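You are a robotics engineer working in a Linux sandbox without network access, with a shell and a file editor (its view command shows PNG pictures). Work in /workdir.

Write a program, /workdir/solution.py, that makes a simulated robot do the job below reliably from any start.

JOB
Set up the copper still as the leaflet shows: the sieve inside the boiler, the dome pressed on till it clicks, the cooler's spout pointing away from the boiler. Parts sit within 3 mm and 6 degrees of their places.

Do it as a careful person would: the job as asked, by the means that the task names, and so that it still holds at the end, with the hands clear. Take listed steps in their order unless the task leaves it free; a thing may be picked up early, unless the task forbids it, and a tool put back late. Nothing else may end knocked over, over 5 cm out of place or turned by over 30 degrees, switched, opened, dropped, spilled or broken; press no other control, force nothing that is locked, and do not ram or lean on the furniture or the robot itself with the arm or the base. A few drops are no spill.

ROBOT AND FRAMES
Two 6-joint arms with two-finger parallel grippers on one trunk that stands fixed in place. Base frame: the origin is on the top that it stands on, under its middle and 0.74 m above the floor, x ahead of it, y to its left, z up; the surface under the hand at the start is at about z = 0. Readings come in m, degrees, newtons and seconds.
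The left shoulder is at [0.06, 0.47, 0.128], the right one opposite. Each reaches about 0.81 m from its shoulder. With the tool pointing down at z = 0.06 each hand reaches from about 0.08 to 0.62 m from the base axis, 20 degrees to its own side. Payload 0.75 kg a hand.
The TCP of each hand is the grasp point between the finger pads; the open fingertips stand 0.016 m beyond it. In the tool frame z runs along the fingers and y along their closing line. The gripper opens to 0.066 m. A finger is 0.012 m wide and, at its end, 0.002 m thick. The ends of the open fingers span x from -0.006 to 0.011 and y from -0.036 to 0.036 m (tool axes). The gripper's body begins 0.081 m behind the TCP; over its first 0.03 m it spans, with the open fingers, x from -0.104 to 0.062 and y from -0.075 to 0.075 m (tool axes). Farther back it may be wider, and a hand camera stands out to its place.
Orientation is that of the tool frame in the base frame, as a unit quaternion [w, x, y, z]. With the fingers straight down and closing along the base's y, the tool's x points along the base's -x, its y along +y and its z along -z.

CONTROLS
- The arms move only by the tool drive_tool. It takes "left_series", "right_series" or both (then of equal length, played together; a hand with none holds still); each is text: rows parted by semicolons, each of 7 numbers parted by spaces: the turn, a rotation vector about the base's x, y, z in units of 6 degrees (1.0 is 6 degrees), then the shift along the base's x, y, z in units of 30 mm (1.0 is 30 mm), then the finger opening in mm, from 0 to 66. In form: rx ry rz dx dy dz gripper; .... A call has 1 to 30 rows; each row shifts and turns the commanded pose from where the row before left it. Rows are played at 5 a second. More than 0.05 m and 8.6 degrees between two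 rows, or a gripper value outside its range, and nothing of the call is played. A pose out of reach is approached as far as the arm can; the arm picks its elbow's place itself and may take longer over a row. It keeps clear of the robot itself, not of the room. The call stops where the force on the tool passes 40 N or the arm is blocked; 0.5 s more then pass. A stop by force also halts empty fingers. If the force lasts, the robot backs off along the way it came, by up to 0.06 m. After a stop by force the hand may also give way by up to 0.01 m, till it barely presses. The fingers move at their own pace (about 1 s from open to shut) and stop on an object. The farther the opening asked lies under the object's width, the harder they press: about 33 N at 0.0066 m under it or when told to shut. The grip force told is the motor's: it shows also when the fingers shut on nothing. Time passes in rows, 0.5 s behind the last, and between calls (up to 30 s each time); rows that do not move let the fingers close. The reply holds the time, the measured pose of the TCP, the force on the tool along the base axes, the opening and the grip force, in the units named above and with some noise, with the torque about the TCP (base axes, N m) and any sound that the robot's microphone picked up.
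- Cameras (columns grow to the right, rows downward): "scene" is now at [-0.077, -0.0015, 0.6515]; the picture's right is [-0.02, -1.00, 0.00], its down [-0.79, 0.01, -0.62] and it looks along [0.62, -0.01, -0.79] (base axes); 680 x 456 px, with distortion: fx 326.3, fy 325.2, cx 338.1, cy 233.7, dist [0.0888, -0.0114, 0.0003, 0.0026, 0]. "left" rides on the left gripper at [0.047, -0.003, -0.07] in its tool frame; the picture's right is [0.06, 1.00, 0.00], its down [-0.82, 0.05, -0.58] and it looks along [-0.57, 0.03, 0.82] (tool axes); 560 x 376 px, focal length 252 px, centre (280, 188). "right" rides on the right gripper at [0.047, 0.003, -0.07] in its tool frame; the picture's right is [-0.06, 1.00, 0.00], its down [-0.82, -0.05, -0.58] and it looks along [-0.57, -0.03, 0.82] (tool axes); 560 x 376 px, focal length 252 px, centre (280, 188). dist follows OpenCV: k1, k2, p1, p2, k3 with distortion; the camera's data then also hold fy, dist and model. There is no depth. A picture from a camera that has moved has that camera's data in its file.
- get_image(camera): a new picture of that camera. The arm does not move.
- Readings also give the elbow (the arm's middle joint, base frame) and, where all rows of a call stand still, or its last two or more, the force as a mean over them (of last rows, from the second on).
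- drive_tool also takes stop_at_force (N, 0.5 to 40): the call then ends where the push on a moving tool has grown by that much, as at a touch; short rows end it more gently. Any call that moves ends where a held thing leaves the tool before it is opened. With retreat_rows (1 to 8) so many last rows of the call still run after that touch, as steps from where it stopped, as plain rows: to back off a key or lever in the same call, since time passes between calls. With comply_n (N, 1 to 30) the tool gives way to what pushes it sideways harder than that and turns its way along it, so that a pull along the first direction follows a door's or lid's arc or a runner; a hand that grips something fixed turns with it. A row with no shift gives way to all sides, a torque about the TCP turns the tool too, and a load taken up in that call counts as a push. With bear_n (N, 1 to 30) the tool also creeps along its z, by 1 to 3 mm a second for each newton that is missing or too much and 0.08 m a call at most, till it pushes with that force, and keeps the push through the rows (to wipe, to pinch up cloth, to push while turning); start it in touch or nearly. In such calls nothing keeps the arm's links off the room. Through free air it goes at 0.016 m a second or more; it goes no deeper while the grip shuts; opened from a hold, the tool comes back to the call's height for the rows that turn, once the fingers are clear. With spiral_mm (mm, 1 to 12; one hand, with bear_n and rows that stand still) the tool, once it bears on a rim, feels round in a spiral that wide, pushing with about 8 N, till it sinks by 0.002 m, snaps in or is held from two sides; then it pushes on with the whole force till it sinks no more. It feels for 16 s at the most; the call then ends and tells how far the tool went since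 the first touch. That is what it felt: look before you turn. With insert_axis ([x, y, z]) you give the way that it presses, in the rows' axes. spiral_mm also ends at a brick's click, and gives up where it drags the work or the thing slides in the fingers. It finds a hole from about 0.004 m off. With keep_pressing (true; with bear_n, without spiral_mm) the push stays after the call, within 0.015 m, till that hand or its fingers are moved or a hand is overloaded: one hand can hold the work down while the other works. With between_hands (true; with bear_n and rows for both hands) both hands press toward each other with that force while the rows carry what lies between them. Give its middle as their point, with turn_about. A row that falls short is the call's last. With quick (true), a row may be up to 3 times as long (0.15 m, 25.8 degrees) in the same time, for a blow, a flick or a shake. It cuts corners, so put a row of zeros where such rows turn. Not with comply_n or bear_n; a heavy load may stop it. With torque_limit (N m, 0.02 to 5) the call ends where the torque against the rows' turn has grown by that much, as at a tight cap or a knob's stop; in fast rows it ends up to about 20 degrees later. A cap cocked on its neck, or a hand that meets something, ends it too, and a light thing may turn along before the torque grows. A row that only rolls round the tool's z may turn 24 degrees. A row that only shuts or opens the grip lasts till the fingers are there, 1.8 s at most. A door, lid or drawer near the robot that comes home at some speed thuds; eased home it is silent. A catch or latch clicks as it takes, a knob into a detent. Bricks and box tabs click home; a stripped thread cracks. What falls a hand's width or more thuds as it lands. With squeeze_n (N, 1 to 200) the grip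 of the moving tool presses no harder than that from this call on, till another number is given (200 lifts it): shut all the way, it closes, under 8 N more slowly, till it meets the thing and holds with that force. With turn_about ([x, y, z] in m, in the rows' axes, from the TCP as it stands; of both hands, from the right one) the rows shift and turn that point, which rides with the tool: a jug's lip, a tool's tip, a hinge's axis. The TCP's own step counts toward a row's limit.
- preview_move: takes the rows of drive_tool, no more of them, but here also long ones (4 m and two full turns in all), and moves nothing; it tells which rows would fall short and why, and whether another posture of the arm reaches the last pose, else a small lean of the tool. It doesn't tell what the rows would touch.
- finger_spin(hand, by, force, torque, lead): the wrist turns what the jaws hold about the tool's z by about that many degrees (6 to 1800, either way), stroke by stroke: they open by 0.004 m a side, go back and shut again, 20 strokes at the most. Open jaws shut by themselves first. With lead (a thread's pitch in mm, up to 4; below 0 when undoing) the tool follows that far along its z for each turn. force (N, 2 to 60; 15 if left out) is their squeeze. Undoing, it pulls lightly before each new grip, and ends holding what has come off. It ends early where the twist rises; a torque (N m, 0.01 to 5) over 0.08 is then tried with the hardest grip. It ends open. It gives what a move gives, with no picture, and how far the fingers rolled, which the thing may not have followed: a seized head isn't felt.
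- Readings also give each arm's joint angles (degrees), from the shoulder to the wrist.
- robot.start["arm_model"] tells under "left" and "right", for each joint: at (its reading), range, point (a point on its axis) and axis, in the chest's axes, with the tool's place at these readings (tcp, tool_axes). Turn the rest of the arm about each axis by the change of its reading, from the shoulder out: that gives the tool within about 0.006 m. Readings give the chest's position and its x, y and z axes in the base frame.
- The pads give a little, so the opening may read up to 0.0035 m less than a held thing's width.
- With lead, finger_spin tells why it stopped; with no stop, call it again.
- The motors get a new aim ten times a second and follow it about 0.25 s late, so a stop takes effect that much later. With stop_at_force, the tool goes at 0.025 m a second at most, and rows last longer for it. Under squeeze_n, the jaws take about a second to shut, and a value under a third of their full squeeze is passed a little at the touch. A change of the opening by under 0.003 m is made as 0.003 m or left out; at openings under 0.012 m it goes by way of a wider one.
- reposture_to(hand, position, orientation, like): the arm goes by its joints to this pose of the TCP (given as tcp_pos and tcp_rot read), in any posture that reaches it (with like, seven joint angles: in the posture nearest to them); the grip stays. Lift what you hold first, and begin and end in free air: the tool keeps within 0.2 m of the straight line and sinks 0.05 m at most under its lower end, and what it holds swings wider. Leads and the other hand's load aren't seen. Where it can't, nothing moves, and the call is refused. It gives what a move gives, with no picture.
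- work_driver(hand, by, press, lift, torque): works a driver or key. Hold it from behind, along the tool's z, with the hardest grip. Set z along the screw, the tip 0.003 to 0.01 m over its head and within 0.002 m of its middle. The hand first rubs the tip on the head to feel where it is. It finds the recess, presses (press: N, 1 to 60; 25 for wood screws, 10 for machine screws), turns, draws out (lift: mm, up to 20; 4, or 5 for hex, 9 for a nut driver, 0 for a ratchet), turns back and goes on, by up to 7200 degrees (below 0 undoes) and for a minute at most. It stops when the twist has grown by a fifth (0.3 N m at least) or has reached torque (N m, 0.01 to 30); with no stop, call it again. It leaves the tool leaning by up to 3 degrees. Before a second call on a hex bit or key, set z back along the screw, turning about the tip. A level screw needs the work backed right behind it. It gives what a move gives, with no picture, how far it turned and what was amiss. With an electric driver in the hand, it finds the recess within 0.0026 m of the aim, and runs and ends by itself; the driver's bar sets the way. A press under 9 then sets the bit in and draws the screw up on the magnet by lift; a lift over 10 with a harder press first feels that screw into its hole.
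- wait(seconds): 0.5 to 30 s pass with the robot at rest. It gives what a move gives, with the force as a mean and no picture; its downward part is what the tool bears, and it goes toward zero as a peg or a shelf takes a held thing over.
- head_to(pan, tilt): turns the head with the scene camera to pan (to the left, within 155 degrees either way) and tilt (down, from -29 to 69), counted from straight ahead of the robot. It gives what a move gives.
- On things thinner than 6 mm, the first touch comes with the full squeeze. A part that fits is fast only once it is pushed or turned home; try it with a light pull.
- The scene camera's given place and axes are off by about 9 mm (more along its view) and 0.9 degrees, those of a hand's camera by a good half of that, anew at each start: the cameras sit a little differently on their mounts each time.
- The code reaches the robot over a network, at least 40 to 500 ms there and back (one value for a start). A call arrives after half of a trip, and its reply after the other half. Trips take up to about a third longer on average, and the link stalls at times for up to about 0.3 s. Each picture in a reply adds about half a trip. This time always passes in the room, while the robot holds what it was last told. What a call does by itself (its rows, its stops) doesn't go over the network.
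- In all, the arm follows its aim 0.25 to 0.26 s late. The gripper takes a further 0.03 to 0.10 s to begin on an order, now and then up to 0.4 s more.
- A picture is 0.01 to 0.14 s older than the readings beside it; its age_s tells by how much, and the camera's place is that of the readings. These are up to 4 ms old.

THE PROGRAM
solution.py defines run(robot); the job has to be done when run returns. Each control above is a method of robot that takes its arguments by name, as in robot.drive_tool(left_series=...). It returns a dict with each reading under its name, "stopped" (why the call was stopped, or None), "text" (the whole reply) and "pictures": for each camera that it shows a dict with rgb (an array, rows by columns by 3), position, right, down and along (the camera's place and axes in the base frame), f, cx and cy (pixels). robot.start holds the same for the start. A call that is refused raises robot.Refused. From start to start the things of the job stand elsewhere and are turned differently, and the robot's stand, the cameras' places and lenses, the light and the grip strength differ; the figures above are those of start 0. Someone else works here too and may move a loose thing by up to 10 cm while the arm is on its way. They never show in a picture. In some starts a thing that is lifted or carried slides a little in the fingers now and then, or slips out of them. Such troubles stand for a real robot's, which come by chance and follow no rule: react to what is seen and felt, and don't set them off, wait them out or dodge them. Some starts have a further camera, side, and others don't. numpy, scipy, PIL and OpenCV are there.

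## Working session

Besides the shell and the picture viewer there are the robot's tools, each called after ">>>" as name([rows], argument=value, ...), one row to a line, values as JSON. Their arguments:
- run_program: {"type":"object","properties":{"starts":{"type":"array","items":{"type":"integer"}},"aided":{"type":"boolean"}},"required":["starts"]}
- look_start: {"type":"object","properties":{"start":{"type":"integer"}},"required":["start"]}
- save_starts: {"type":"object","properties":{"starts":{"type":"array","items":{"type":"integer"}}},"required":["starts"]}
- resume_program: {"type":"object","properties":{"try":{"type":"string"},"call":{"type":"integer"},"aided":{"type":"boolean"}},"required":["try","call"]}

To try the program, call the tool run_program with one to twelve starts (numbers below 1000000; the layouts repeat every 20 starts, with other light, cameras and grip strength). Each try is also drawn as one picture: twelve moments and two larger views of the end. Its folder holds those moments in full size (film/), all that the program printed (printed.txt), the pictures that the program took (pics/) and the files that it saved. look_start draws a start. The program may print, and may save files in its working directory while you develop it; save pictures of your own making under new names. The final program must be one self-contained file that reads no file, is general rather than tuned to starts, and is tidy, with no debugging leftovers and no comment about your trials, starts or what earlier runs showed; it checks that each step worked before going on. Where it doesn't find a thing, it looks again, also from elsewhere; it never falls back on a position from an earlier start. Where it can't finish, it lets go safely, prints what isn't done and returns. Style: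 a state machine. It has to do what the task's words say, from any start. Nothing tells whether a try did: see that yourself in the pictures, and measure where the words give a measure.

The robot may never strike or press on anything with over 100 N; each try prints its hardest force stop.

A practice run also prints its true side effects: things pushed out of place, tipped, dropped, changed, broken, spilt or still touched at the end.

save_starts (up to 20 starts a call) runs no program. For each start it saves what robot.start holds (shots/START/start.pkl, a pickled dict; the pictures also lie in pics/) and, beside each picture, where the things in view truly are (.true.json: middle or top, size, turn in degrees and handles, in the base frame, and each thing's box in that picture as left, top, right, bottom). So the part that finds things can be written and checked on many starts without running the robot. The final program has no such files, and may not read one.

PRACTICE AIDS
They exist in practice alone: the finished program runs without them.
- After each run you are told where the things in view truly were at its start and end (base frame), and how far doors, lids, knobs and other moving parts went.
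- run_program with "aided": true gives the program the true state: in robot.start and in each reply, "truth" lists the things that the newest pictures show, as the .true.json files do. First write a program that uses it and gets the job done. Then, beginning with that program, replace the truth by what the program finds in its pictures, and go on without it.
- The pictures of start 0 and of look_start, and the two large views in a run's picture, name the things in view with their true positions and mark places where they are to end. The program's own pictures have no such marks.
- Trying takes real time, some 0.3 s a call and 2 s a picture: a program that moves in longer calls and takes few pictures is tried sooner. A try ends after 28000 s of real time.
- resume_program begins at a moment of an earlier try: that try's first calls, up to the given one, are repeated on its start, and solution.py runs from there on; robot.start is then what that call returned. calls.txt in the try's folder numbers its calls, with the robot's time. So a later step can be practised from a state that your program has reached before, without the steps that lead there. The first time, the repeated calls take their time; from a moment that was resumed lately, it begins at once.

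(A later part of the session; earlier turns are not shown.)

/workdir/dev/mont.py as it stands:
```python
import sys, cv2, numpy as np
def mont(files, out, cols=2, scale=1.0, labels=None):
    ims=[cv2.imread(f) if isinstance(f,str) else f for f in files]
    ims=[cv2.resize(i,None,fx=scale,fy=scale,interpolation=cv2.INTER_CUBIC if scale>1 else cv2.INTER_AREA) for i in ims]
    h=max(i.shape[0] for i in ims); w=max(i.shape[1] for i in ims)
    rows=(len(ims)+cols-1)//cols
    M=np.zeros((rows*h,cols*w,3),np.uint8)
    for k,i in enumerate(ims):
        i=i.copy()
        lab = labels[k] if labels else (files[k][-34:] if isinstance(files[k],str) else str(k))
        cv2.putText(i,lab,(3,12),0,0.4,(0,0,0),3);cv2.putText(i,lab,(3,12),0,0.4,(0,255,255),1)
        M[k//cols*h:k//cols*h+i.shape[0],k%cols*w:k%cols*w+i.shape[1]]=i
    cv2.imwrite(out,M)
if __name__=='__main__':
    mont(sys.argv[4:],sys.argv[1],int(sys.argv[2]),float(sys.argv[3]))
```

View /workdir/tmp/m1.png

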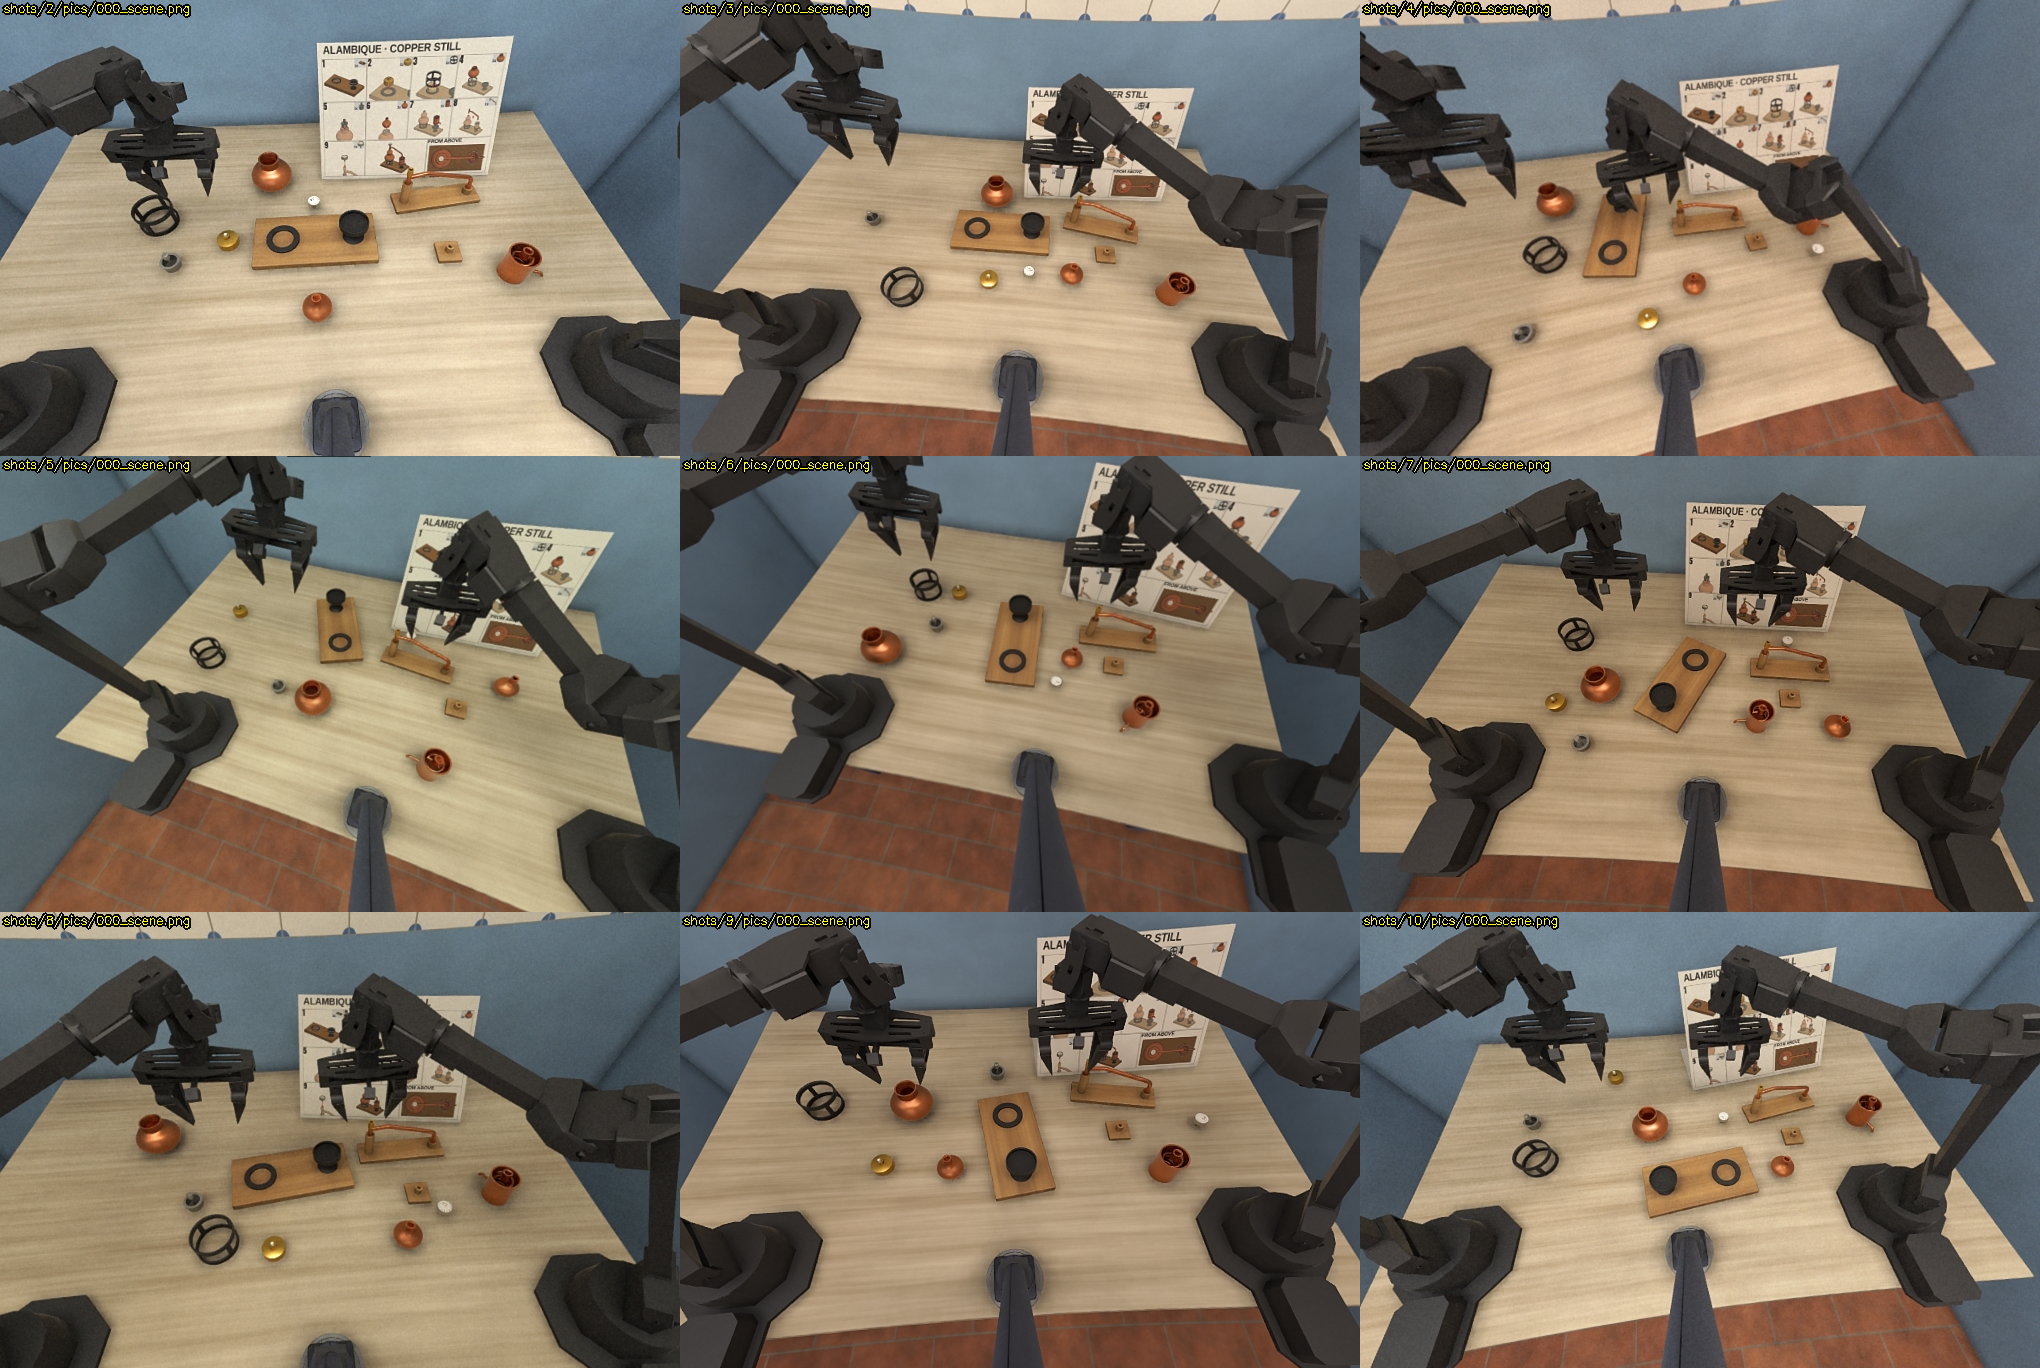

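View /workdir/tmp/m2.png

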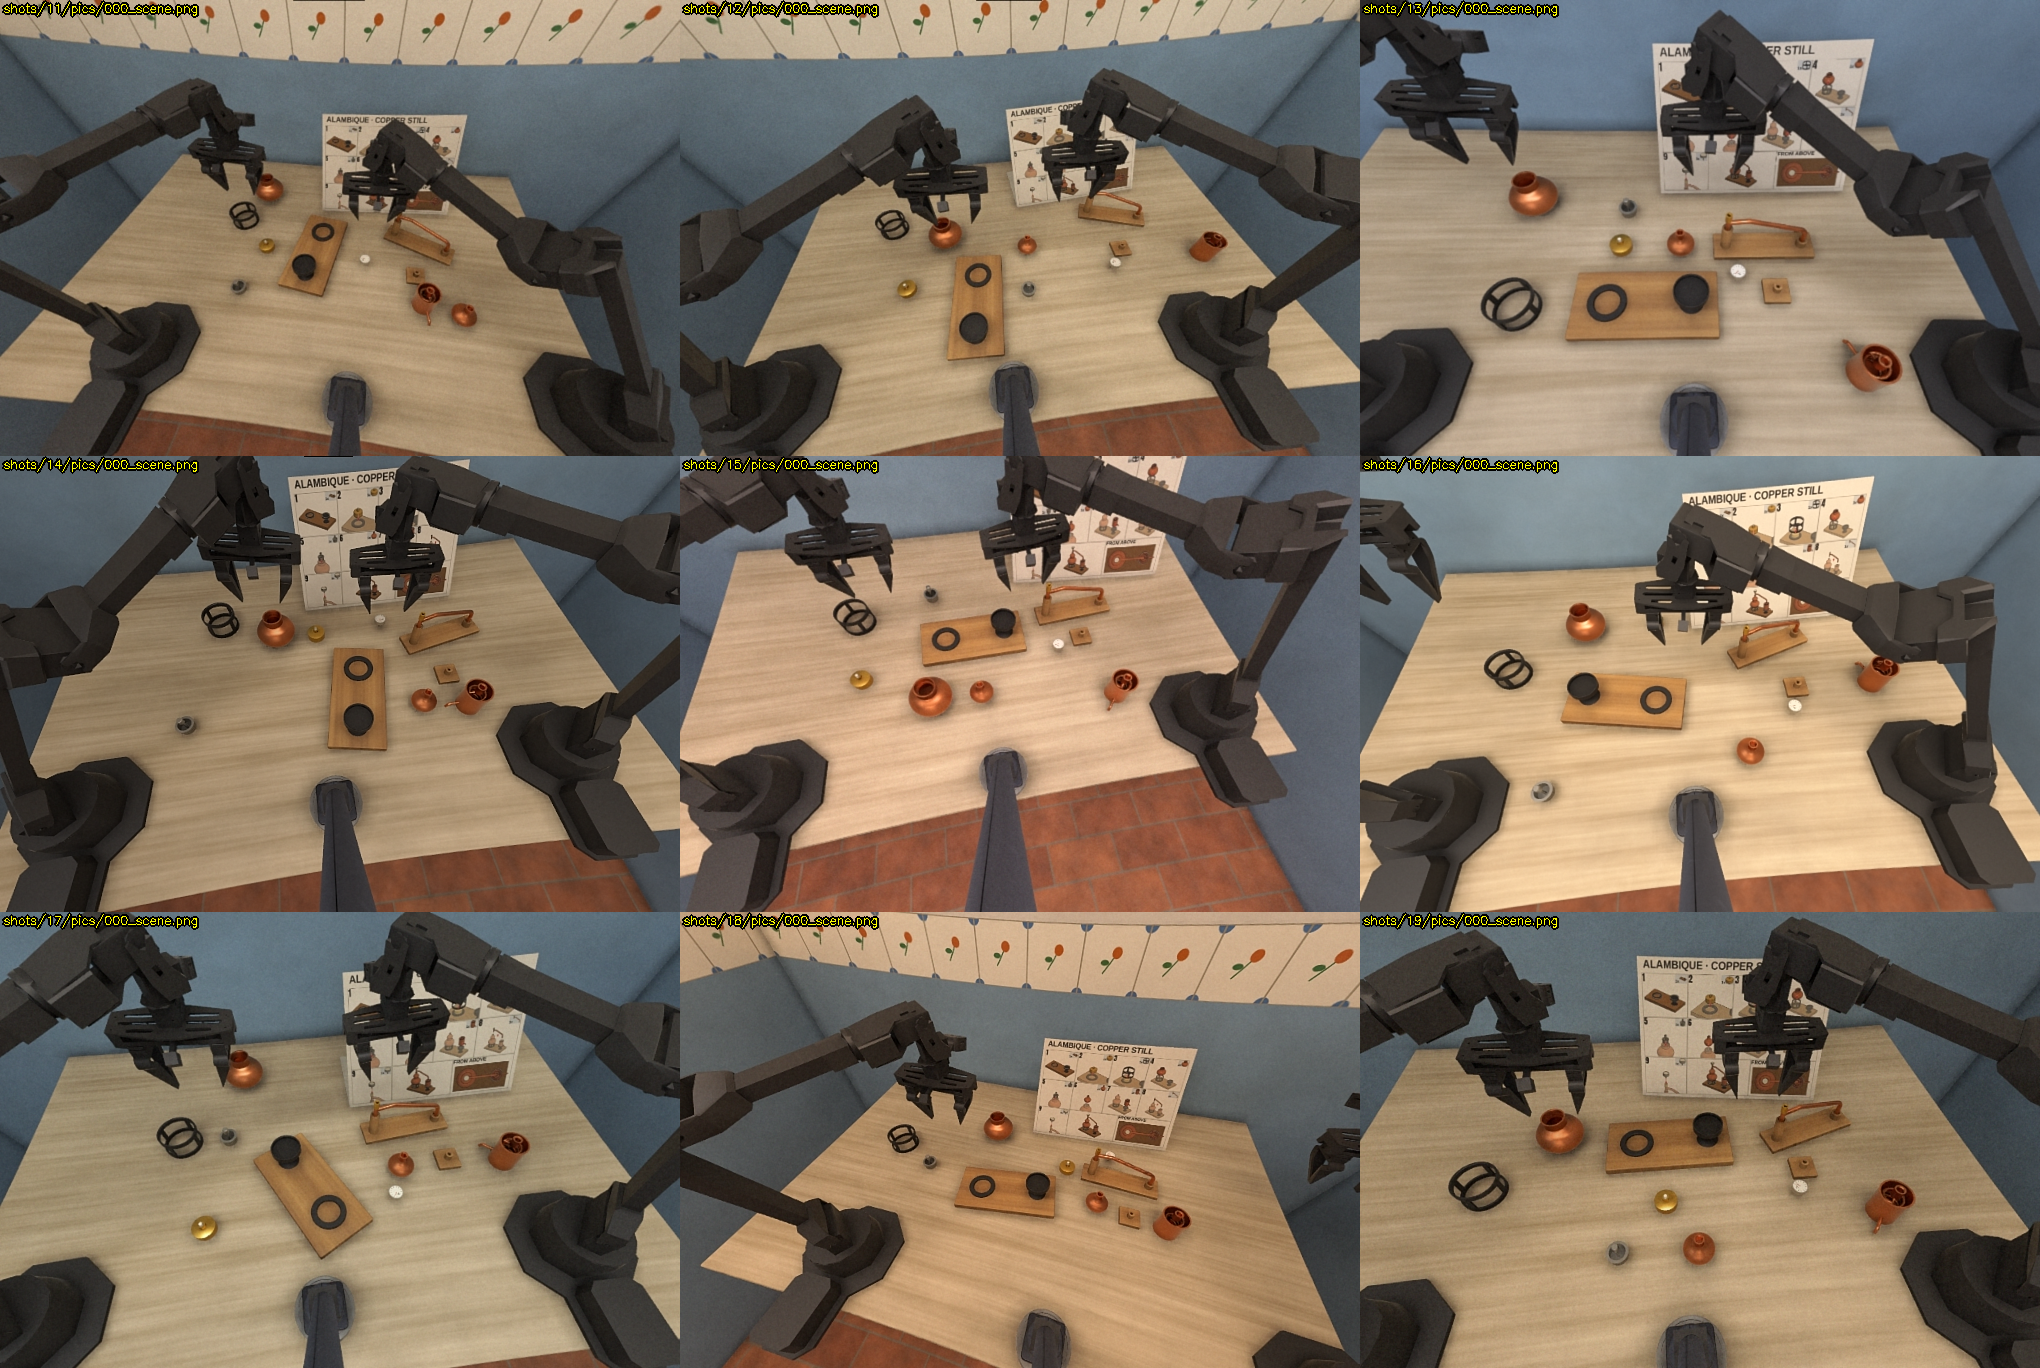

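```bash
cd /workdir; python3 - <<'E'
import json,pickle
names=['still base','spirit burner','iron trivet','copper boiler','herb sieve','copper dome','copper cooler','swan neck pipe','still thermometer','small wooden stand','leaflet']
print(names)
sizes={}
for i in range(20):
    T={}
    for c in ['scene','left','right']:
        for t in json.load(open(f'/workdir/shots/{i}/pics/000_{c}.true.json'))['things']: T[t['name']]=t
    s=f'{i:2d} '
    for n in names:
        if n in T:
            t=T[n]; s+=f"{t['centre'][0]*1000:4.0f},{t['centre'][1]*1000:4.0f}"+(f",{t['yaw']:4.0f}" if n in('still base','copper cooler','swan neck pipe','leaflet') else '')+' |'
            sizes.setdefault(n,set()).add((tuple(t['size']),t['tilt'],tuple(t['foot_top_z'])))
        else: s+='    ---   |'
    print(s)
    for n in T:
        if n not in names and n!='pipe rest': print(n)
for k,v in sizes.items(): print(k,v)
E
```

```text
['still base', 'spirit burner', 'iron trivet', 'copper boiler', 'herb sieve', 'copper dome', 'copper cooler', 'swan neck pipe', 'still thermometer', 'small wooden stand', 'leaflet']
 0  290,  17, -54 | 398, 233 | 582, 311 | 522, 112 | 435, 335 | 508, -94 | 156,-269, 142 | 421,-296, -85 | 515,-272 | 319,-261 | 673,-240, -92 |
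 1  388, 158, -91 | 229, 137 | 228, 547 | 575, 326 | 150, 269 | 190,-161 | 138,  16,-150 | 401,-129, -90 | 322,-246 | 319,-161 | 596,-173, -84 |
 2  367,  25, -90 | 377, 217 | 447, 379 | 564, 128 | 325, 326 | 202,  24 | 261,-392,-105 | 475,-267, -83 | 468,  25 | 319,-261 |    ---   |
 3  367,  75, -90 | 216,  90 | 174, 290 | 502, 105 | 376, 444 | 246,-117 | 227,-362, -59 | 410,-205,-100 | 240,  -9 | 319,-211 | 615,-184, -87 |
 4  382, 104, -13 | 124,  51 | 340, 280 | 520, 268 | 154, 311 | 180, -69 | 282,-430,-105 | 360,-149, -94 | 203,-399 | 269,-261 | 559,-336, -94 |
 5  503, 225,  23 | 474, 563 | 275, 554 | 226, 206 | 235, 313 | 417,-274 | 142,-102,  77 | 434, -41, -97 | 522,  -4 | 319,-161 | 653,-147, -90 |
 6  346, 109,   4 | 491, 315 | 485, 414 | 246, 454 | 355, 343 | 314, -49 | 171,-207, 144 | 411,-166, -88 | 233, -17 | 319,-161 | 615,-214, -98 |
 7  305,  69, 154 | 221, 379 | 433, 380 | 271, 274 | 117, 286 | 194,-308 | 197,-110,  95 | 359,-217, -91 | 445,-216 | 269,-211 | 601,-133, -91 |
 8  393,  68, -83 | 213, 101 | 237, 214 | 527, 392 | 333, 276 | 217,-166 | 319,-373,  18 | 445,-196, -88 | 269,-253 | 319,-211 | 649,-175, -98 |
 9  301, -12,-171 | 256, 278 | 432, 442 | 418, 230 | 514,  20 | 237, 129 | 218,-345, -55 | 427,-269,-100 | 327,-447 | 319,-261 | 601,-295, -89 |
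10  167, -40,  97 | 545, 178 | 268, 358 | 340,  75 | 391, 395 | 176,-254 | 295,-509,-161 | 376,-300, -79 | 345,-131 | 269,-311 | 592,-255, -83 |
11  366, 132, 171 | 367, 285 | 469, 387 | 605, 344 | 221, 316 | 217,-267 | 224,-177,-170 | 433,-176,-113 | 345, -17 | 319,-161 | 653, -62, -86 |
12  210,  68, 176 | 270, 252 | 492, 317 | 434, 156 | 221, -68 | 359, -86 | 276,-592, -86 | 453,-379,-109 | 264,-319 | 319,-361 | 644,-281, -86 |
13  195,  87, -91 | 326, 147 | 195, 322 | 450, 347 | 419, 140 | 323,  23 |  85,-278,  21 | 322,-148, -90 | 252, -89 | 219,-161 | 567,-140, -90 |
14  240, -84, 170 | 442,  -2 | 510, 251 | 456, 104 | 213, 313 | 199,-232 | 183,-321,  91 | 393,-330, -77 | 454,-179 | 269,-311 | 629,-191, -91 |
15  367,  25, -90 | 288, 307 | 473, 321 | 206, 142 | 529, 125 | 198,  22 | 133,-292, 142 | 413,-261, -87 | 294,-191 | 319,-261 | 615,-337, -97 |
16  268, 140,  81 | 503,  69 | 368, 414 | 498, 249 |  75, 294 | 117,-124 | 282,-432,  19 | 397,-219, -70 | 210,-239 | 269,-261 | 577,-236, -89 |
17  236,   5,  28 | 182, 220 | 403, 285 | 601, 146 | 397, 181 | 261,-201 | 263,-421,  41 | 375,-238, -85 | 195,-172 | 269,-311 | 547,-329, -91 |
18  305, 168, -82 | 433,  17 | 394, 547 | 528, 269 | 335, 424 | 332, -76 | 328,-247,  -7 | 430,-131, -93 | 503,-100 | 319,-161 |    ---   |
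19  407,  16, -91 | 262,  29 | 325, 384 | 448, 252 | 166, 117 | 160, -27 | 199,-374, 143 | 423,-297, -72 | 263,-236 | 319,-261 | 635,-147, -98 |
still base {((0.27, 0.13, 0.07), 0, (0.0, 0.07))}
spirit burner {((0.046, 0.046, 0.035), 0, (0.0, 0.035))}
iron trivet {((0.082, 0.082, 0.05), 0, (0.0, 0.05))}
copper boiler {((0.1, 0.1, 0.076), 0, (0.0, 0.076))}
herb sieve {((0.04, 0.04, 0.047), 0, (0.0, 0.047))}
copper dome {((0.058, 0.058, 0.06), 0, (0.0, 0.06))}
copper cooler {((0.087, 0.058, 0.084), 0, (0.0, 0.084))}
swan neck pipe {((0.168, 0.013, 0.101), 0, (0.014, 0.115))}
still thermometer {((0.03, 0.03, 0.028), 0, (0.0, 0.028))}
small wooden stand {((0.05, 0.05, 0.028), 0, (0.0, 0.028))}
leaflet {((0.42, 0.193, 0.265), 0, (0.0, 0.265))}
```

```bash
cd /workdir; cat > dev/xlib.py <<'E'
import numpy as np, pickle, time, os, cv2
from scipy.spatial.transform import Rotation as Rot
def q2R(q): return Rot.from_quat([q[1],q[2],q[3],q[0]]).as_matrix()
def R2q(R):
    q=Rot.from_matrix(R).as_quat(); return [q[3],q[0],q[1],q[2]]
DOWN=np.diag([-1.,1,-1])
def Rz(d): return Rot.from_euler('z',d,degrees=True).as_matrix()
def Ry(d): return Rot.from_euler('y',d,degrees=True).as_matrix()
def Rx(d): return Rot.from_euler('x',d,degrees=True).as_matrix()
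def toolR(yaw,pitch=0): return Rz(yaw)@Ry(-pitch)@DOWN
class X:
    def __init__(s,robot):
        s.r=robot; s.last=robot.start; s.log=[]; s.n=0
        s.cmd={h:s.pose(h) for h in('left','right')}
        s.grip={h:robot.start[h+'_finger_gap']*1000 for h in('left','right')}
        s.truth={}
        s.rec('start',{},robot.start)
    def rec(s,name,args,rep):
        s.last=dict(s.last,**rep)
        for t in rep.get('truth',[]) or []:
            if isinstance(t,dict): s.truth[t['name']]=t
        d={k:v for k,v in rep.items() if k!='pictures'}
        d['pictures']={c:dict(p,rgb=cv2.imencode('.png',p['rgb'][:,:,::-1])[1]) for c,p in (rep.get('pictures') or {}).items()}
        s.log.append((name,args,d,{h:(c[0].copy(),c[1].copy()) for h,c in s.cmd.items()}))
    def call(s,name,**a):
        rep=getattr(s.r,name)(**a); s.rec(name,a,rep); return rep
    def save(s): pickle.dump(s.log,open('log.pkl','wb'))
    def pose(s,h): return np.array(s.last[h+'_tcp_pos'],float),q2R(s.last[h+'_tcp_rot'])
    def move(s,h,p=None,R=None,g=None,step=0.04,rstep=8,still=0,**kw):
        p0,R0=s.cmd[h]
        p=p0 if p is None else np.array(p,float); R=R0 if R is None else R
        if g is not None: s.grip[h]=g
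        rv=Rot.from_matrix(R@R0.T).as_rotvec(degrees=True); d=p-p0
        n=max(1,int(np.ceil(max(np.linalg.norm(d)/step,np.linalg.norm(rv)/rstep))))
        row=' '.join('%.5f'%v for v in list(rv/n/6)+list(d/n/0.03))+' %.1f'%min(66,s.grip[h])
        rows=[row]*n+['0 0 0 0 0 0 %.1f'%min(66,s.grip[h])]*still
        s.cmd[h]=(p,R)
        while rows:
            rep=s.call('drive_tool',**{h+'_series':'; '.join(rows[:30])},**kw); rows=rows[30:]
            if rep['stopped']: print('STOP',rep['stopped']); break
        pm,Rm=s.pose(h)
        print('t%.1f'%rep['time'],h,'cmd',p.round(4),'err',((pm-p)*1000).round(1),Rot.from_matrix(Rm@R.T).as_rotvec(degrees=True).round(2),'F',rep[h+'_wrist_force'],'gap',rep[h+'_finger_gap'],'q',rep[h+'_joint angles'])
        return rep
    def pic(s,c): return s.call('get_image',camera=c)
CAMP={'left':np.array([.047,-.003,-.07]),'right':np.array([.047,.003,-.07])}
def look_pose(h,target,dist,yaw,pitch,ang=22):
    R=toolR(yaw,pitch)
    a=np.radians(ang)
    d=R@np.array([-np.sin(a),0,np.cos(a)])
    return np.array(target)-d*dist-R@CAMP[h],R
E
cat dev/xlib.py > solution.py; cat >> solution.py <<'E'
def run(robot):
    x=X(robot)
    try:
        print(os.getcwd(), os.cpu_count()); print(robot.start.get('truth'))
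        t=time.process_time(); a=np.random.rand(800,800); a@a; [cv2.GaussianBlur(a,(0,0),3) for _ in range(20)]; print('cpu',time.process_time()-t)
        r=x.move('right',[0.35,-0.4,0.28],toolR(0))
        print(r['text']); print(r.keys(), list(r['pictures']))
        r=x.move('right',still=2)
        r=x.move('right',still=2)
        r=x.move('right',still=2)
        for y in (-0.28,-0.17,-0.06):
            for (tx,tz) in ((0.60,0.21),(0.56,0.12),(0.53,0.05)):
                p,R=look_pose('right',[tx,y,tz],0.2,6,35 if tz>0.1 else 20,ang=18)
                x.move('right',p,R)
                r=x.pic('right')
        print(r['text'])
        x.pic('scene')
    finally: x.save()
E
```

```text
(no output)
```

>>> run_program(starts=[1], aided=true)

```text
start 1: the program ran to its end; ended at 21 s after 23 calls; force stops 0; side effects: none; picture: runs/003_start1/film.png
truly, at the start (base frame, m): still base middle [0.388, 0.158, 0.035], turned -91.0 degrees; spirit burner middle [0.229, 0.137, 0.018], turned 104.0 degrees; iron trivet middle [0.228, 0.547, 0.025], turned -133.0 degrees; copper boiler middle [0.575, 0.326, 0.038], turned -67.0 degrees; herb sieve middle [0.15, 0.269, 0.024], turned 46.0 degrees; copper cooler middle [0.138, 0.016, 0.042], turned -150.0 degrees; swan neck pipe middle [0.401, -0.129, 0.065], turned -90.0 degrees; still thermometer middle [0.322, -0.246, 0.014], turned 52.0 degrees; copper dome middle [0.19, -0.161, 0.03], turned 99.0 degrees; small wooden stand middle [0.319, -0.161, 0.014], turned -90.0 degrees; leaflet middle [0.596, -0.173, 0.133], turned -84.0 degrees; pipe rest middle [0.401, -0.129, 0.037], turned -90.0 degrees
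truly, at the end (base frame, m): still base middle [0.388, 0.158, 0.035], turned -91.0 degrees; spirit burner middle [0.229, 0.137, 0.018], turned 104.0 degrees; iron trivet middle [0.228, 0.547, 0.025], turned -133.0 degrees; copper boiler middle [0.575, 0.326, 0.038], turned -67.0 degrees; herb sieve middle [0.15, 0.269, 0.024], turned 46.0 degrees; copper cooler middle [0.138, 0.016, 0.042], turned -150.0 degrees; swan neck pipe middle [0.401, -0.129, 0.065], turned -90.0 degrees; still thermometer middle [0.322, -0.246, 0.014], turned 52.0 degrees; copper dome middle [0.19, -0.161, 0.03], turned 99.0 degrees; pipe rest middle [0.401, -0.129, 0.037], turned -90.0 degrees; leaflet middle [0.596, -0.173, 0.133], turned -84.0 degrees; small wooden stand middle [0.319, -0.161, 0.014], turned -90.0 degrees
[160.0, -180.0]
chest position: [-0.0002, 0.0, 0.1279]
chest axes: [[1.0, 0.0, 0.0], [0.0, 1.0, 0.0], [0.0, 0.0, 1.0]]
head pan, tilt: [18.1, 54.8]
dict_keys(['stopped', 'text', 'time', 'left_tcp_pos', 'left_tcp_rot', 'left_wrist_force', 'left_torque', 'left_finger_gap', 'left_finger_force', 'left_joint angles', 'left_elbow', 'right_tcp_pos', 'right_tcp_rot', 'right_wrist_force', 'right_torque', 'right_finger_gap', 'right_finger_force', 'right_joint angles', 'right_elbow', "right joints allow a turn about the tool's z of", 'chest position', 'chest axes', 'head pan, tilt', 'truth', 'pictures']) []
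t2.7 right cmd [ 0.35 -0.4   0.28] err [ 2.5 -1.  -4.7] [-0.46  1.15  0.23] F [0.0, -0.1, -2.4] gap 0.0659 q [13.4, -9.8, 0.0, 91.9, -0.2, 99.1, 13.1]
t4.0 right cmd [ 0.35 -0.4   0.28] err [ 2.6 -1.  -4.3] [-0.46  1.15  0.23] F [0.2, -0.7, -1.4] gap 0.0659 q [13.4, -9.8, 0.0, 91.9, -0.2, 99.1, 13.1]
t5.3 right cmd [ 0.35 -0.4   0.28] err [ 2.6 -0.9 -4.3] [-0.46  1.03  0.23] F [0.4, -0.7, -1.2] gap 0.0659 q [13.4, -9.8, 0.0, 91.8, -0.2, 99.1, 13.1]
t7.2 right cmd [ 0.5197 -0.2915  0.3   ] err [-1.4 -3.7 -6.1] [-0.65  1.07  0.07] F [-3.7, -1.3, -2.3] gap 0.0659 q [25.4, 5.3, 0.0, 77.3, -12.2, 65.7, 21.0]
t8.7 right cmd [ 0.4797 -0.2915  0.21  ] err [ 3.1 -1.3 -6.6] [-0.83  1.06 -0.11] F [4.0, 0.9, 0.7] gap 0.0659 q [28.3, 0.0, 0.0, 101.3, -17.2, 48.4, 30.2]
t10.0 right cmd [ 0.4756 -0.2887  0.1579] err [-3.8 -0.1 -2.5] [-0.27 -0.2   0.24] F [-4.0, -1.2, -1.3] gap 0.0659 q [27.0, 6.8, 0.0, 97.8, -8.7, 56.8, 24.3]
t11.9 right cmd [ 0.5197 -0.1815  0.3   ] err [ 0.7 -1.3 -7.6] [-0.76  0.48  0.14] F [-4.2, -3.3, -3.6] gap 0.0659 q [38.5, 18.5, 0.0, 59.3, -18.8, 73.4, 32.8]
t13.5 right cmd [ 0.4797 -0.1815  0.21  ] err [  3.5   1.  -10.8] [-1.29  0.82 -0.14] F [4.7, 4.5, 1.0] gap 0.0659 q [42.1, 12.5, 0.0, 85.9, -24.5, 56.1, 45.0]
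t14.8 right cmd [ 0.4756 -0.1787  0.1579] err [-2.2  0.5 -4.1] [-0.84 -0.23  0.14] F [-4.2, -3.1, -1.7] gap 0.0659 q [39.8, 18.8, 0.0, 81.0, -12.9, 64.3, 37.4]
t17.1 right cmd [ 0.5197 -0.0715  0.3   ] err [ -1.2 -10.8 -11.8] [ 0.2   0.65 -0.27] F [-1.3, -1.5, 0.2] gap 0.0659 q [47.3, 45.0, 0.0, 13.9, -21.8, 93.6, 34.8]
t18.8 right cmd [ 0.4797 -0.0715  0.21  ] err [ -3.4 -11.8 -32.9] [-2.25  2.55 -0.05] F [5.0, 5.4, 1.9] gap 0.0659 q [50.9, 27.7, 0.0, 66.1, -25.8, 65.7, 50.8]
t20.4 right cmd [ 0.4756 -0.0687  0.1579] err [ -7.7 -10.9 -19.7] [-1.06  1.38  0.23] F [-4.4, -4.6, -1.6] gap 0.0659 q [48.3, 34.3, 0.0, 58.5, -13.4, 74.2, 44.0]
taken
```

```bash
cd /workdir; ls -R runs/003_start1 | head -70; head -c 3500 runs/003_start1/printed.txt | cut -c1-400; cat runs/003_start1/calls.txt | cut -c1-150 | head
```

```text
runs/003_start1:
calls.txt
film
film.png
log.pkl
pics
printed.txt
solution.py

runs/003_start1/film:
00_0s.png
01_0s.png
02_5s.png
03_5s.png
04_12s.png
05_12s.png
06_17s.png
07_17s.png
08_21s.png
09_21s.png
10_21s.png
11_21s.png

runs/003_start1/pics:
000_left.json
000_left.png
000_right.json
000_right.png
000_scene.json
000_scene.png
007_right.json
007_right.png
009_right.json
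009_right.png
011_right.json
011_right.png
014_right.json
014_right.png
016_right.json
016_right.png
018_right.json
018_right.png
021_right.json
021_right.png
023_right.json
023_right.png
025_right.json
025_right.png
026_scene.json
026_scene.png
/workdir/runs/003_start1 2
[{'name': 'still base', 'centre': [0.388, 0.158, 0.035], 'size': [0.27, 0.13, 0.07], 'yaw': -91.0, 'tilt': 0, 'foot_top_z': [0.0, 0.07]}, {'name': 'spirit burner', 'centre': [0.229, 0.137, 0.018], 'size': [0.046, 0.046, 0.035], 'yaw': 104.0, 'tilt': 0, 'foot_top_z': [0.0, 0.035]}, {'name': 'iron trivet', 'centre': [0.228, 0.547, 0.025], 'size': [0.082, 0.082, 0.05], 'yaw': -133.0, 'tilt': 0, 'foot
cpu 0.23390325
t1.5 right cmd [ 0.35 -0.4   0.28] err [ 2.8 -1.3 -5.6] [-0.46  1.15  0.23] F [-0.2, 0.6, -2.6] gap 0.0659 q [13.3, -9.8, 0.0, 92.1, -0.2, 99.0, 13.1]
time: 1.5
left_tcp_pos: [0.3561, 0.4711, 0.2484]
left_tcp_rot: [-0.01, 0.0, 1.0, 0.0]
left_wrist_force: [0.2, 0.1, -0.1]
left_torque: [0.06, 0.07, 0.03]
left_finger_gap: 0.0659
left_finger_force: 0.0
left_joint angles: [-0.2, -11.1, 0.0, 98.4, 0.0, 93.9, -0.3]
left_elbow: [0.061, 0.4698, 0.434]
right_tcp_pos: [0.3528, -0.4013, 0.2744]
right_tcp_rot: [-0.01, -0.002, 1.0, -0.004]
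right_wrist_force: [-0.2, 0.6, -2.6]
right_torque: [-0.01, -0.07, 0.03]
right_finger_gap: 0.0659
right_finger_force: 0.0
right_joint angles: [13.3, -9.8, 0.0, 92.1, -0.2, 99.0, 13.1]
right_elbow: [0.067, -0.4681, 0.4339]
right joints allow a turn about the tool's z of: [160.0, -180.0]
chest position: [-0.0002, 0.0, 0.1279]
chest axes: [[1.0, 0.0, 0.0], [0.0, 1.0, 0.0], [0.0, 0.0, 1.0]]
head pan, tilt: [18.1, 54.8]
dict_keys(['stopped', 'text', 'time', 'left_tcp_pos', 'left_tcp_rot', 'left_wrist_force', 'left_torque', 'left_finger_gap', 'left_finger_force', 'left_joint angles', 'left_elbow', 'right_tcp_pos', 'right_tcp_rot', 'right_wrist_force', 'right_torque', 'right_finger_gap', 'right_finger_force', 'right_joint angles', 'right_elbow', "right joints allow a turn about the tool's z of", 'chest position', '
t2.7 right cmd [ 0.35 -0.4   0.28] err [ 2.5 -1.  -4.7] [-0.46  1.15  0.23] F [0.0, -0.1, -2.4] gap 0.0659 q [13.4, -9.8, 0.0, 91.9, -0.2, 99.1, 13.1]
t4.0 right cmd [ 0.35 -0.4   0.28] err [ 2.6 -1.  -4.3] [-0.46  1.15  0.23] F [0.2, -0.7, -1.4] gap 0.0659 q [13.4, -9.8, 0.0, 91.9, -0.2, 99.1, 13.1]
t5.3 right cmd [ 0.35 -0.4   0.28] err [ 2.6 -0
1 1.5 s drive_tool
2 2.7 s drive_tool
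3 4.0 s drive_tool
4 5.3 s drive_tool
5 7.2 s drive_tool
6 7.3 s get_image
7 8.7 s drive_tool
8 8.8 s get_image
9 10.0 s drive_tool
10 10.2 s get_image
```

View /workdir/runs/003_start1/film.png

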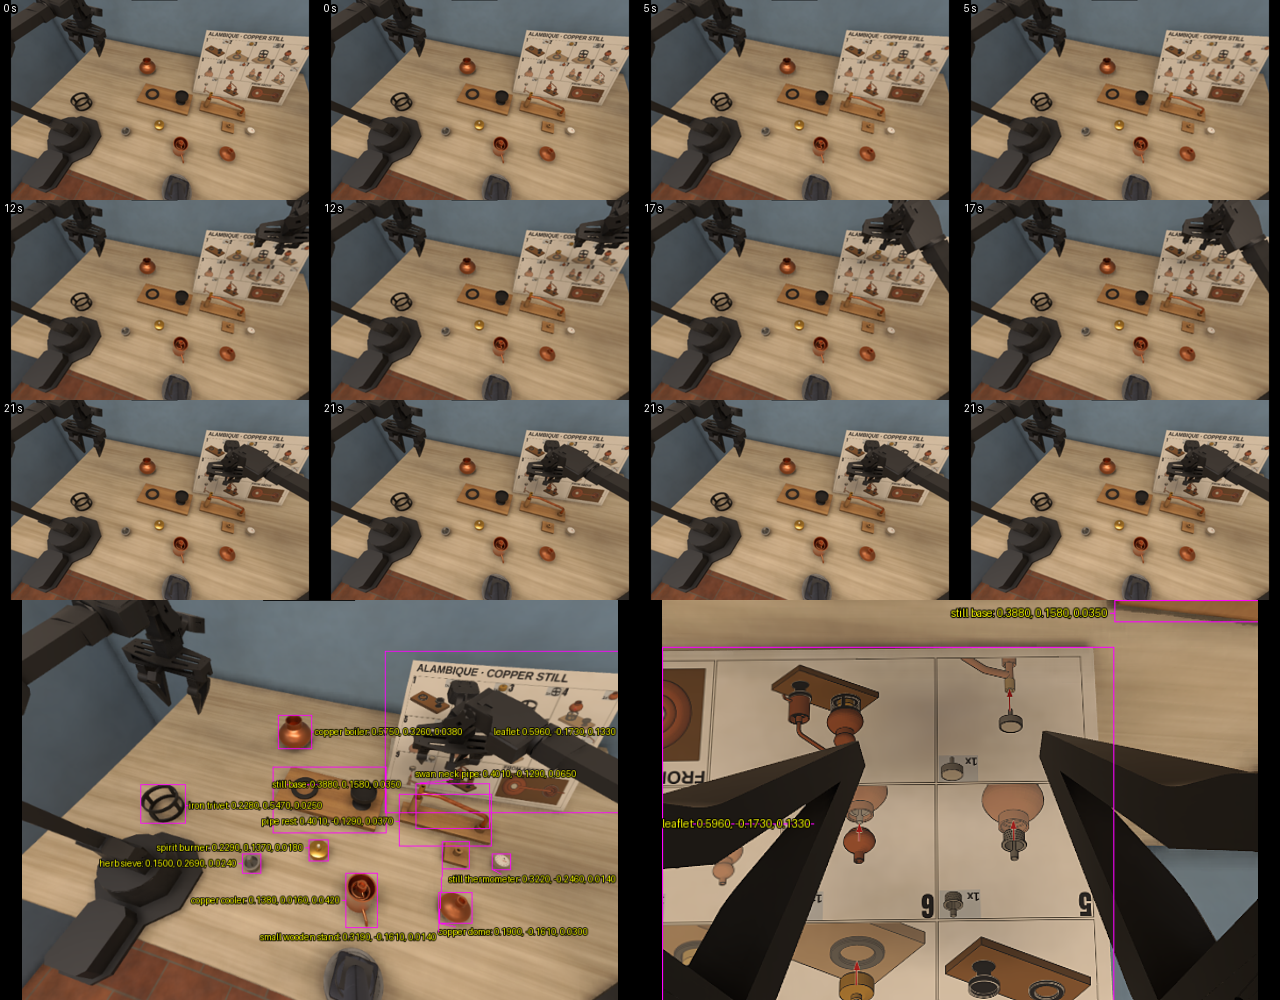

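```bash
cd /workdir; python3 - <<'E'
import sys,cv2,glob
sys.path.insert(0,'dev')
from mont import mont
f=sorted(glob.glob('runs/003_start1/pics/0*_right.png'))[1:]
ims=[cv2.imread(a)[::-1,::-1].copy() for a in f]
o=[6,3,0,7,4,1,8,5,2]
mont([ims[i] for i in o],'tmp/m.png',3,1.2)
E
```

```text
(no output)
```

View /workdir/tmp/m.png

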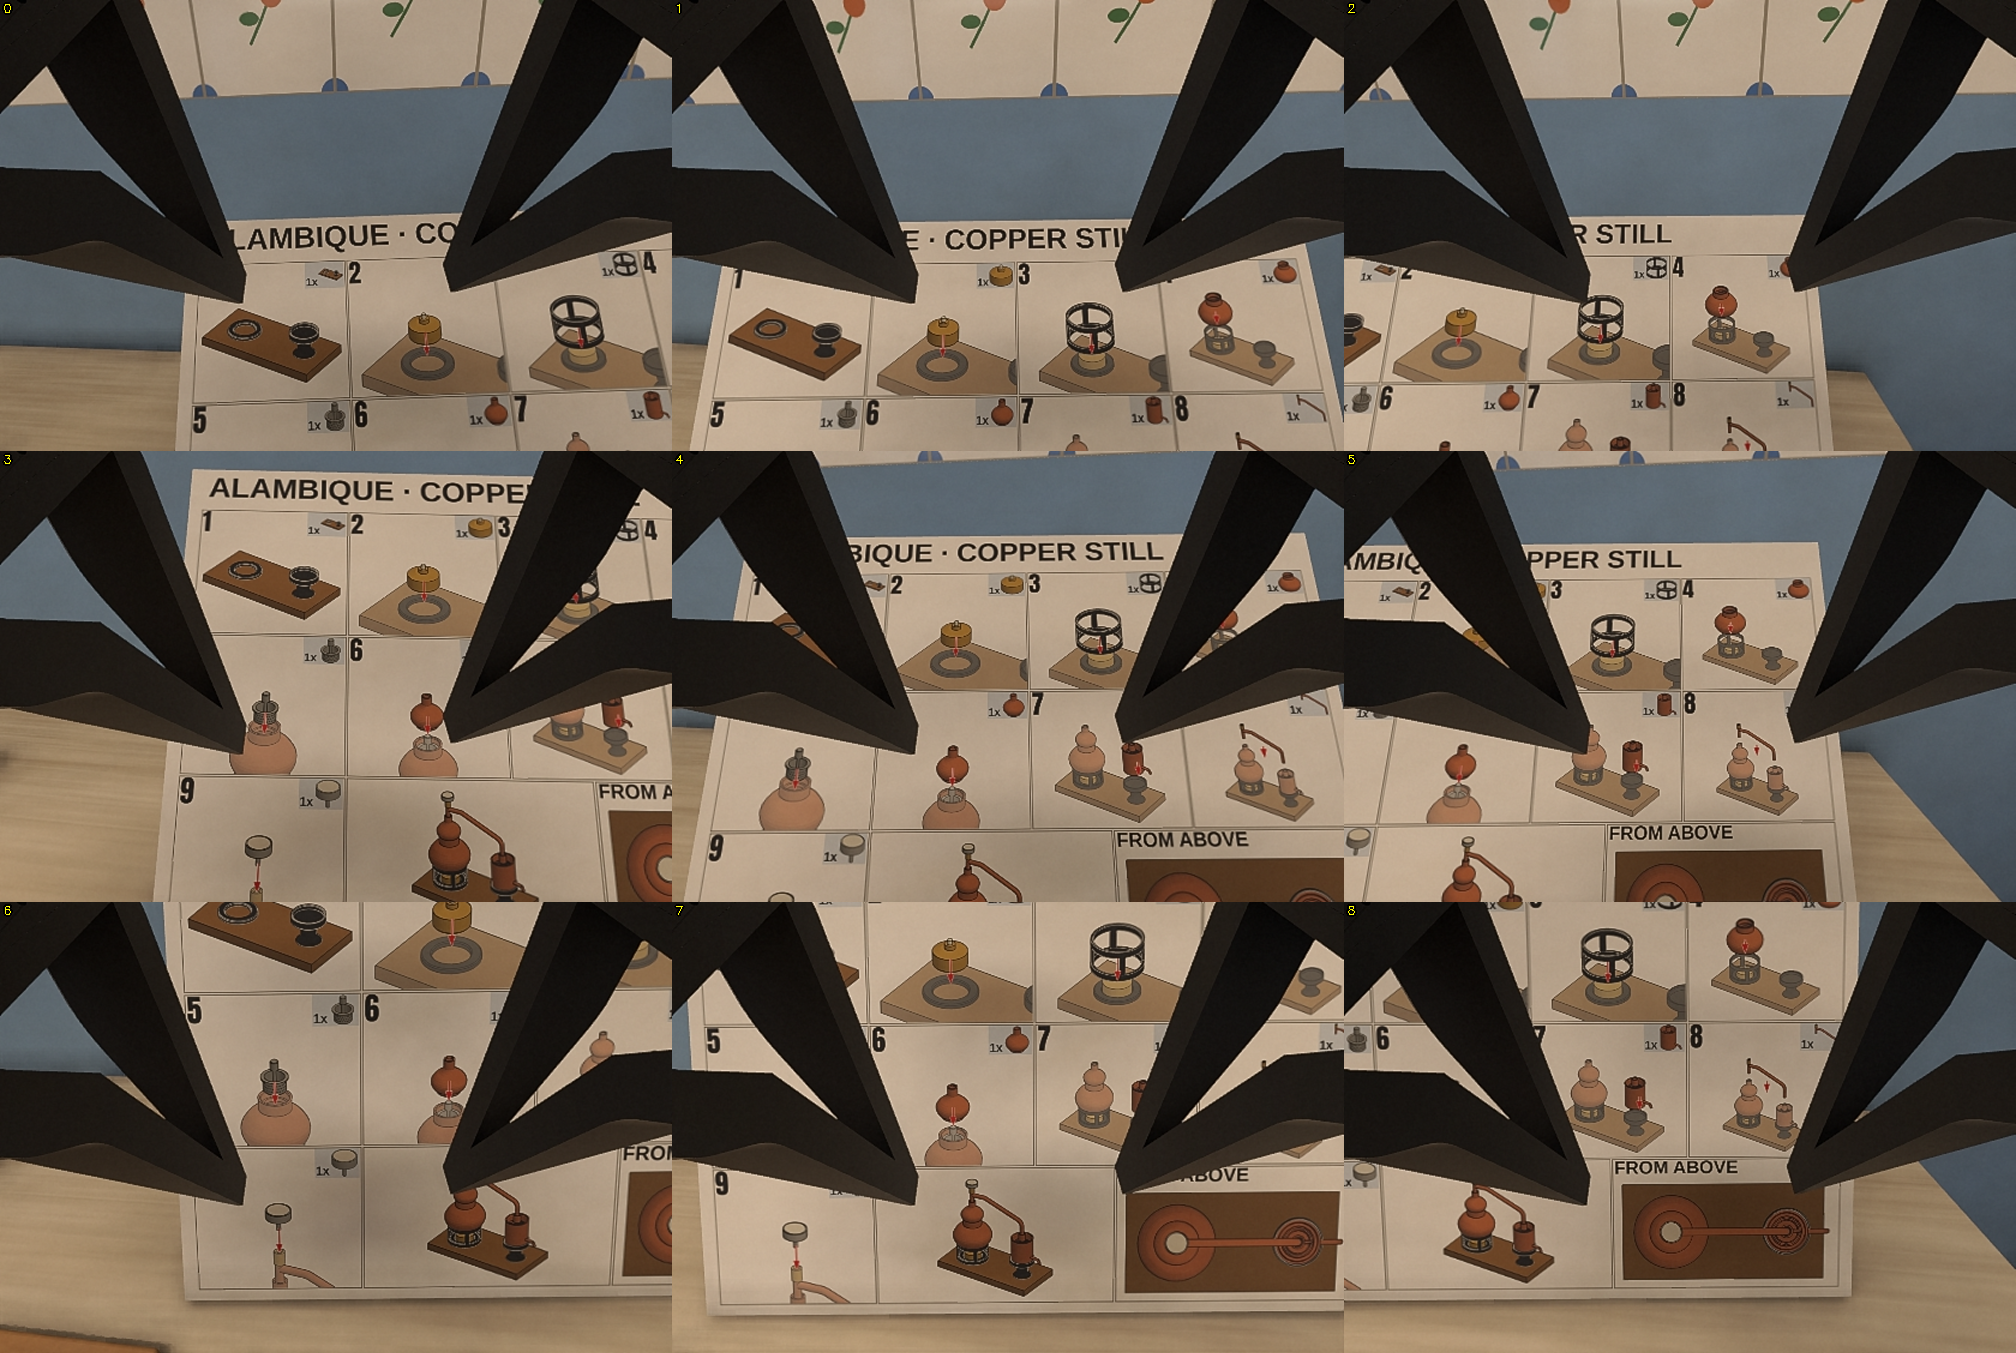

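```bash
cd /workdir
python3 - <<'E'
import pickle,numpy as np
np.set_printoptions(precision=4,suppress=True)
for i in (1,18):
    s=pickle.load(open(f'/workdir/shots/{i}/start.pkl','rb'))
    for h in('left','right'):
        m=s['arm_model'][h]
        print(h,m['at']); print(np.array(m['point'])); print(np.array(m['axis'])); print(m['tcp'],m['tool_axes'])
        P=np.array(m['point']); print(np.linalg.norm(P[3]-P[1]),np.linalg.norm(P[5]-P[3]),np.linalg.norm(np.array(m['tcp'])-P[5]))
    break
E
```

```text
left [-0.23, -11.13, 0.0, 98.42, -0.09, 93.89, -0.31]
[[ 0.06    0.47   -0.048 ]
 [ 0.06    0.47    0.    ]
 [ 0.06    0.47    0.    ]
 [ 0.0605  0.47    0.3059]
 [ 0.2603  0.4708  0.3154]
 [ 0.3602  0.4712  0.3201]
 [ 0.358   0.4714  0.2154]]
[[ 0.      0.     -1.    ]
 [-0.004   1.      0.    ]
 [ 0.      0.      0.    ]
 [-0.004   1.      0.    ]
 [-0.9989 -0.004  -0.0474]
 [-0.0041  1.      0.0015]
 [ 0.0205 -0.0014  0.9998]]
[0.3561, 0.4715, 0.1204] [[-0.9998, 0.0006, 0.0197], [0.0006, 1.0, 0.0014], [-0.0197, 0.0014, -0.9998]]
0.3059004086299984 0.300038614181575 0.19974230898835627
right [-0.01, -3.69, 0.0, 99.3, -0.05, 85.55, 0.19]
[[ 0.06   -0.47   -0.048 ]
 [ 0.06   -0.47    0.    ]
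 [ 0.06   -0.47    0.    ]
 [ 0.1001 -0.47    0.3032]
 [ 0.2991 -0.47    0.2837]
 [ 0.3987 -0.47    0.2739]
 [ 0.3965 -0.4701  0.1692]]
[[ 0.      0.      1.    ]
 [ 0.0001  1.      0.    ]
 [ 0.      0.      0.    ]
 [ 0.0001  1.      0.    ]
 [ 0.9952 -0.0001 -0.0977]
 [ 0.      1.     -0.0008]
 [-0.0203 -0.0008 -0.9998]]
[0.3947, -0.4702, 0.0742] [[-0.9998, 0.0042, 0.0195], [0.0042, 1.0, -0.0009], [-0.0195, -0.0008, -0.9998]]
0.30584023607105726 0.30003408139743054 0.1997401562030029
```

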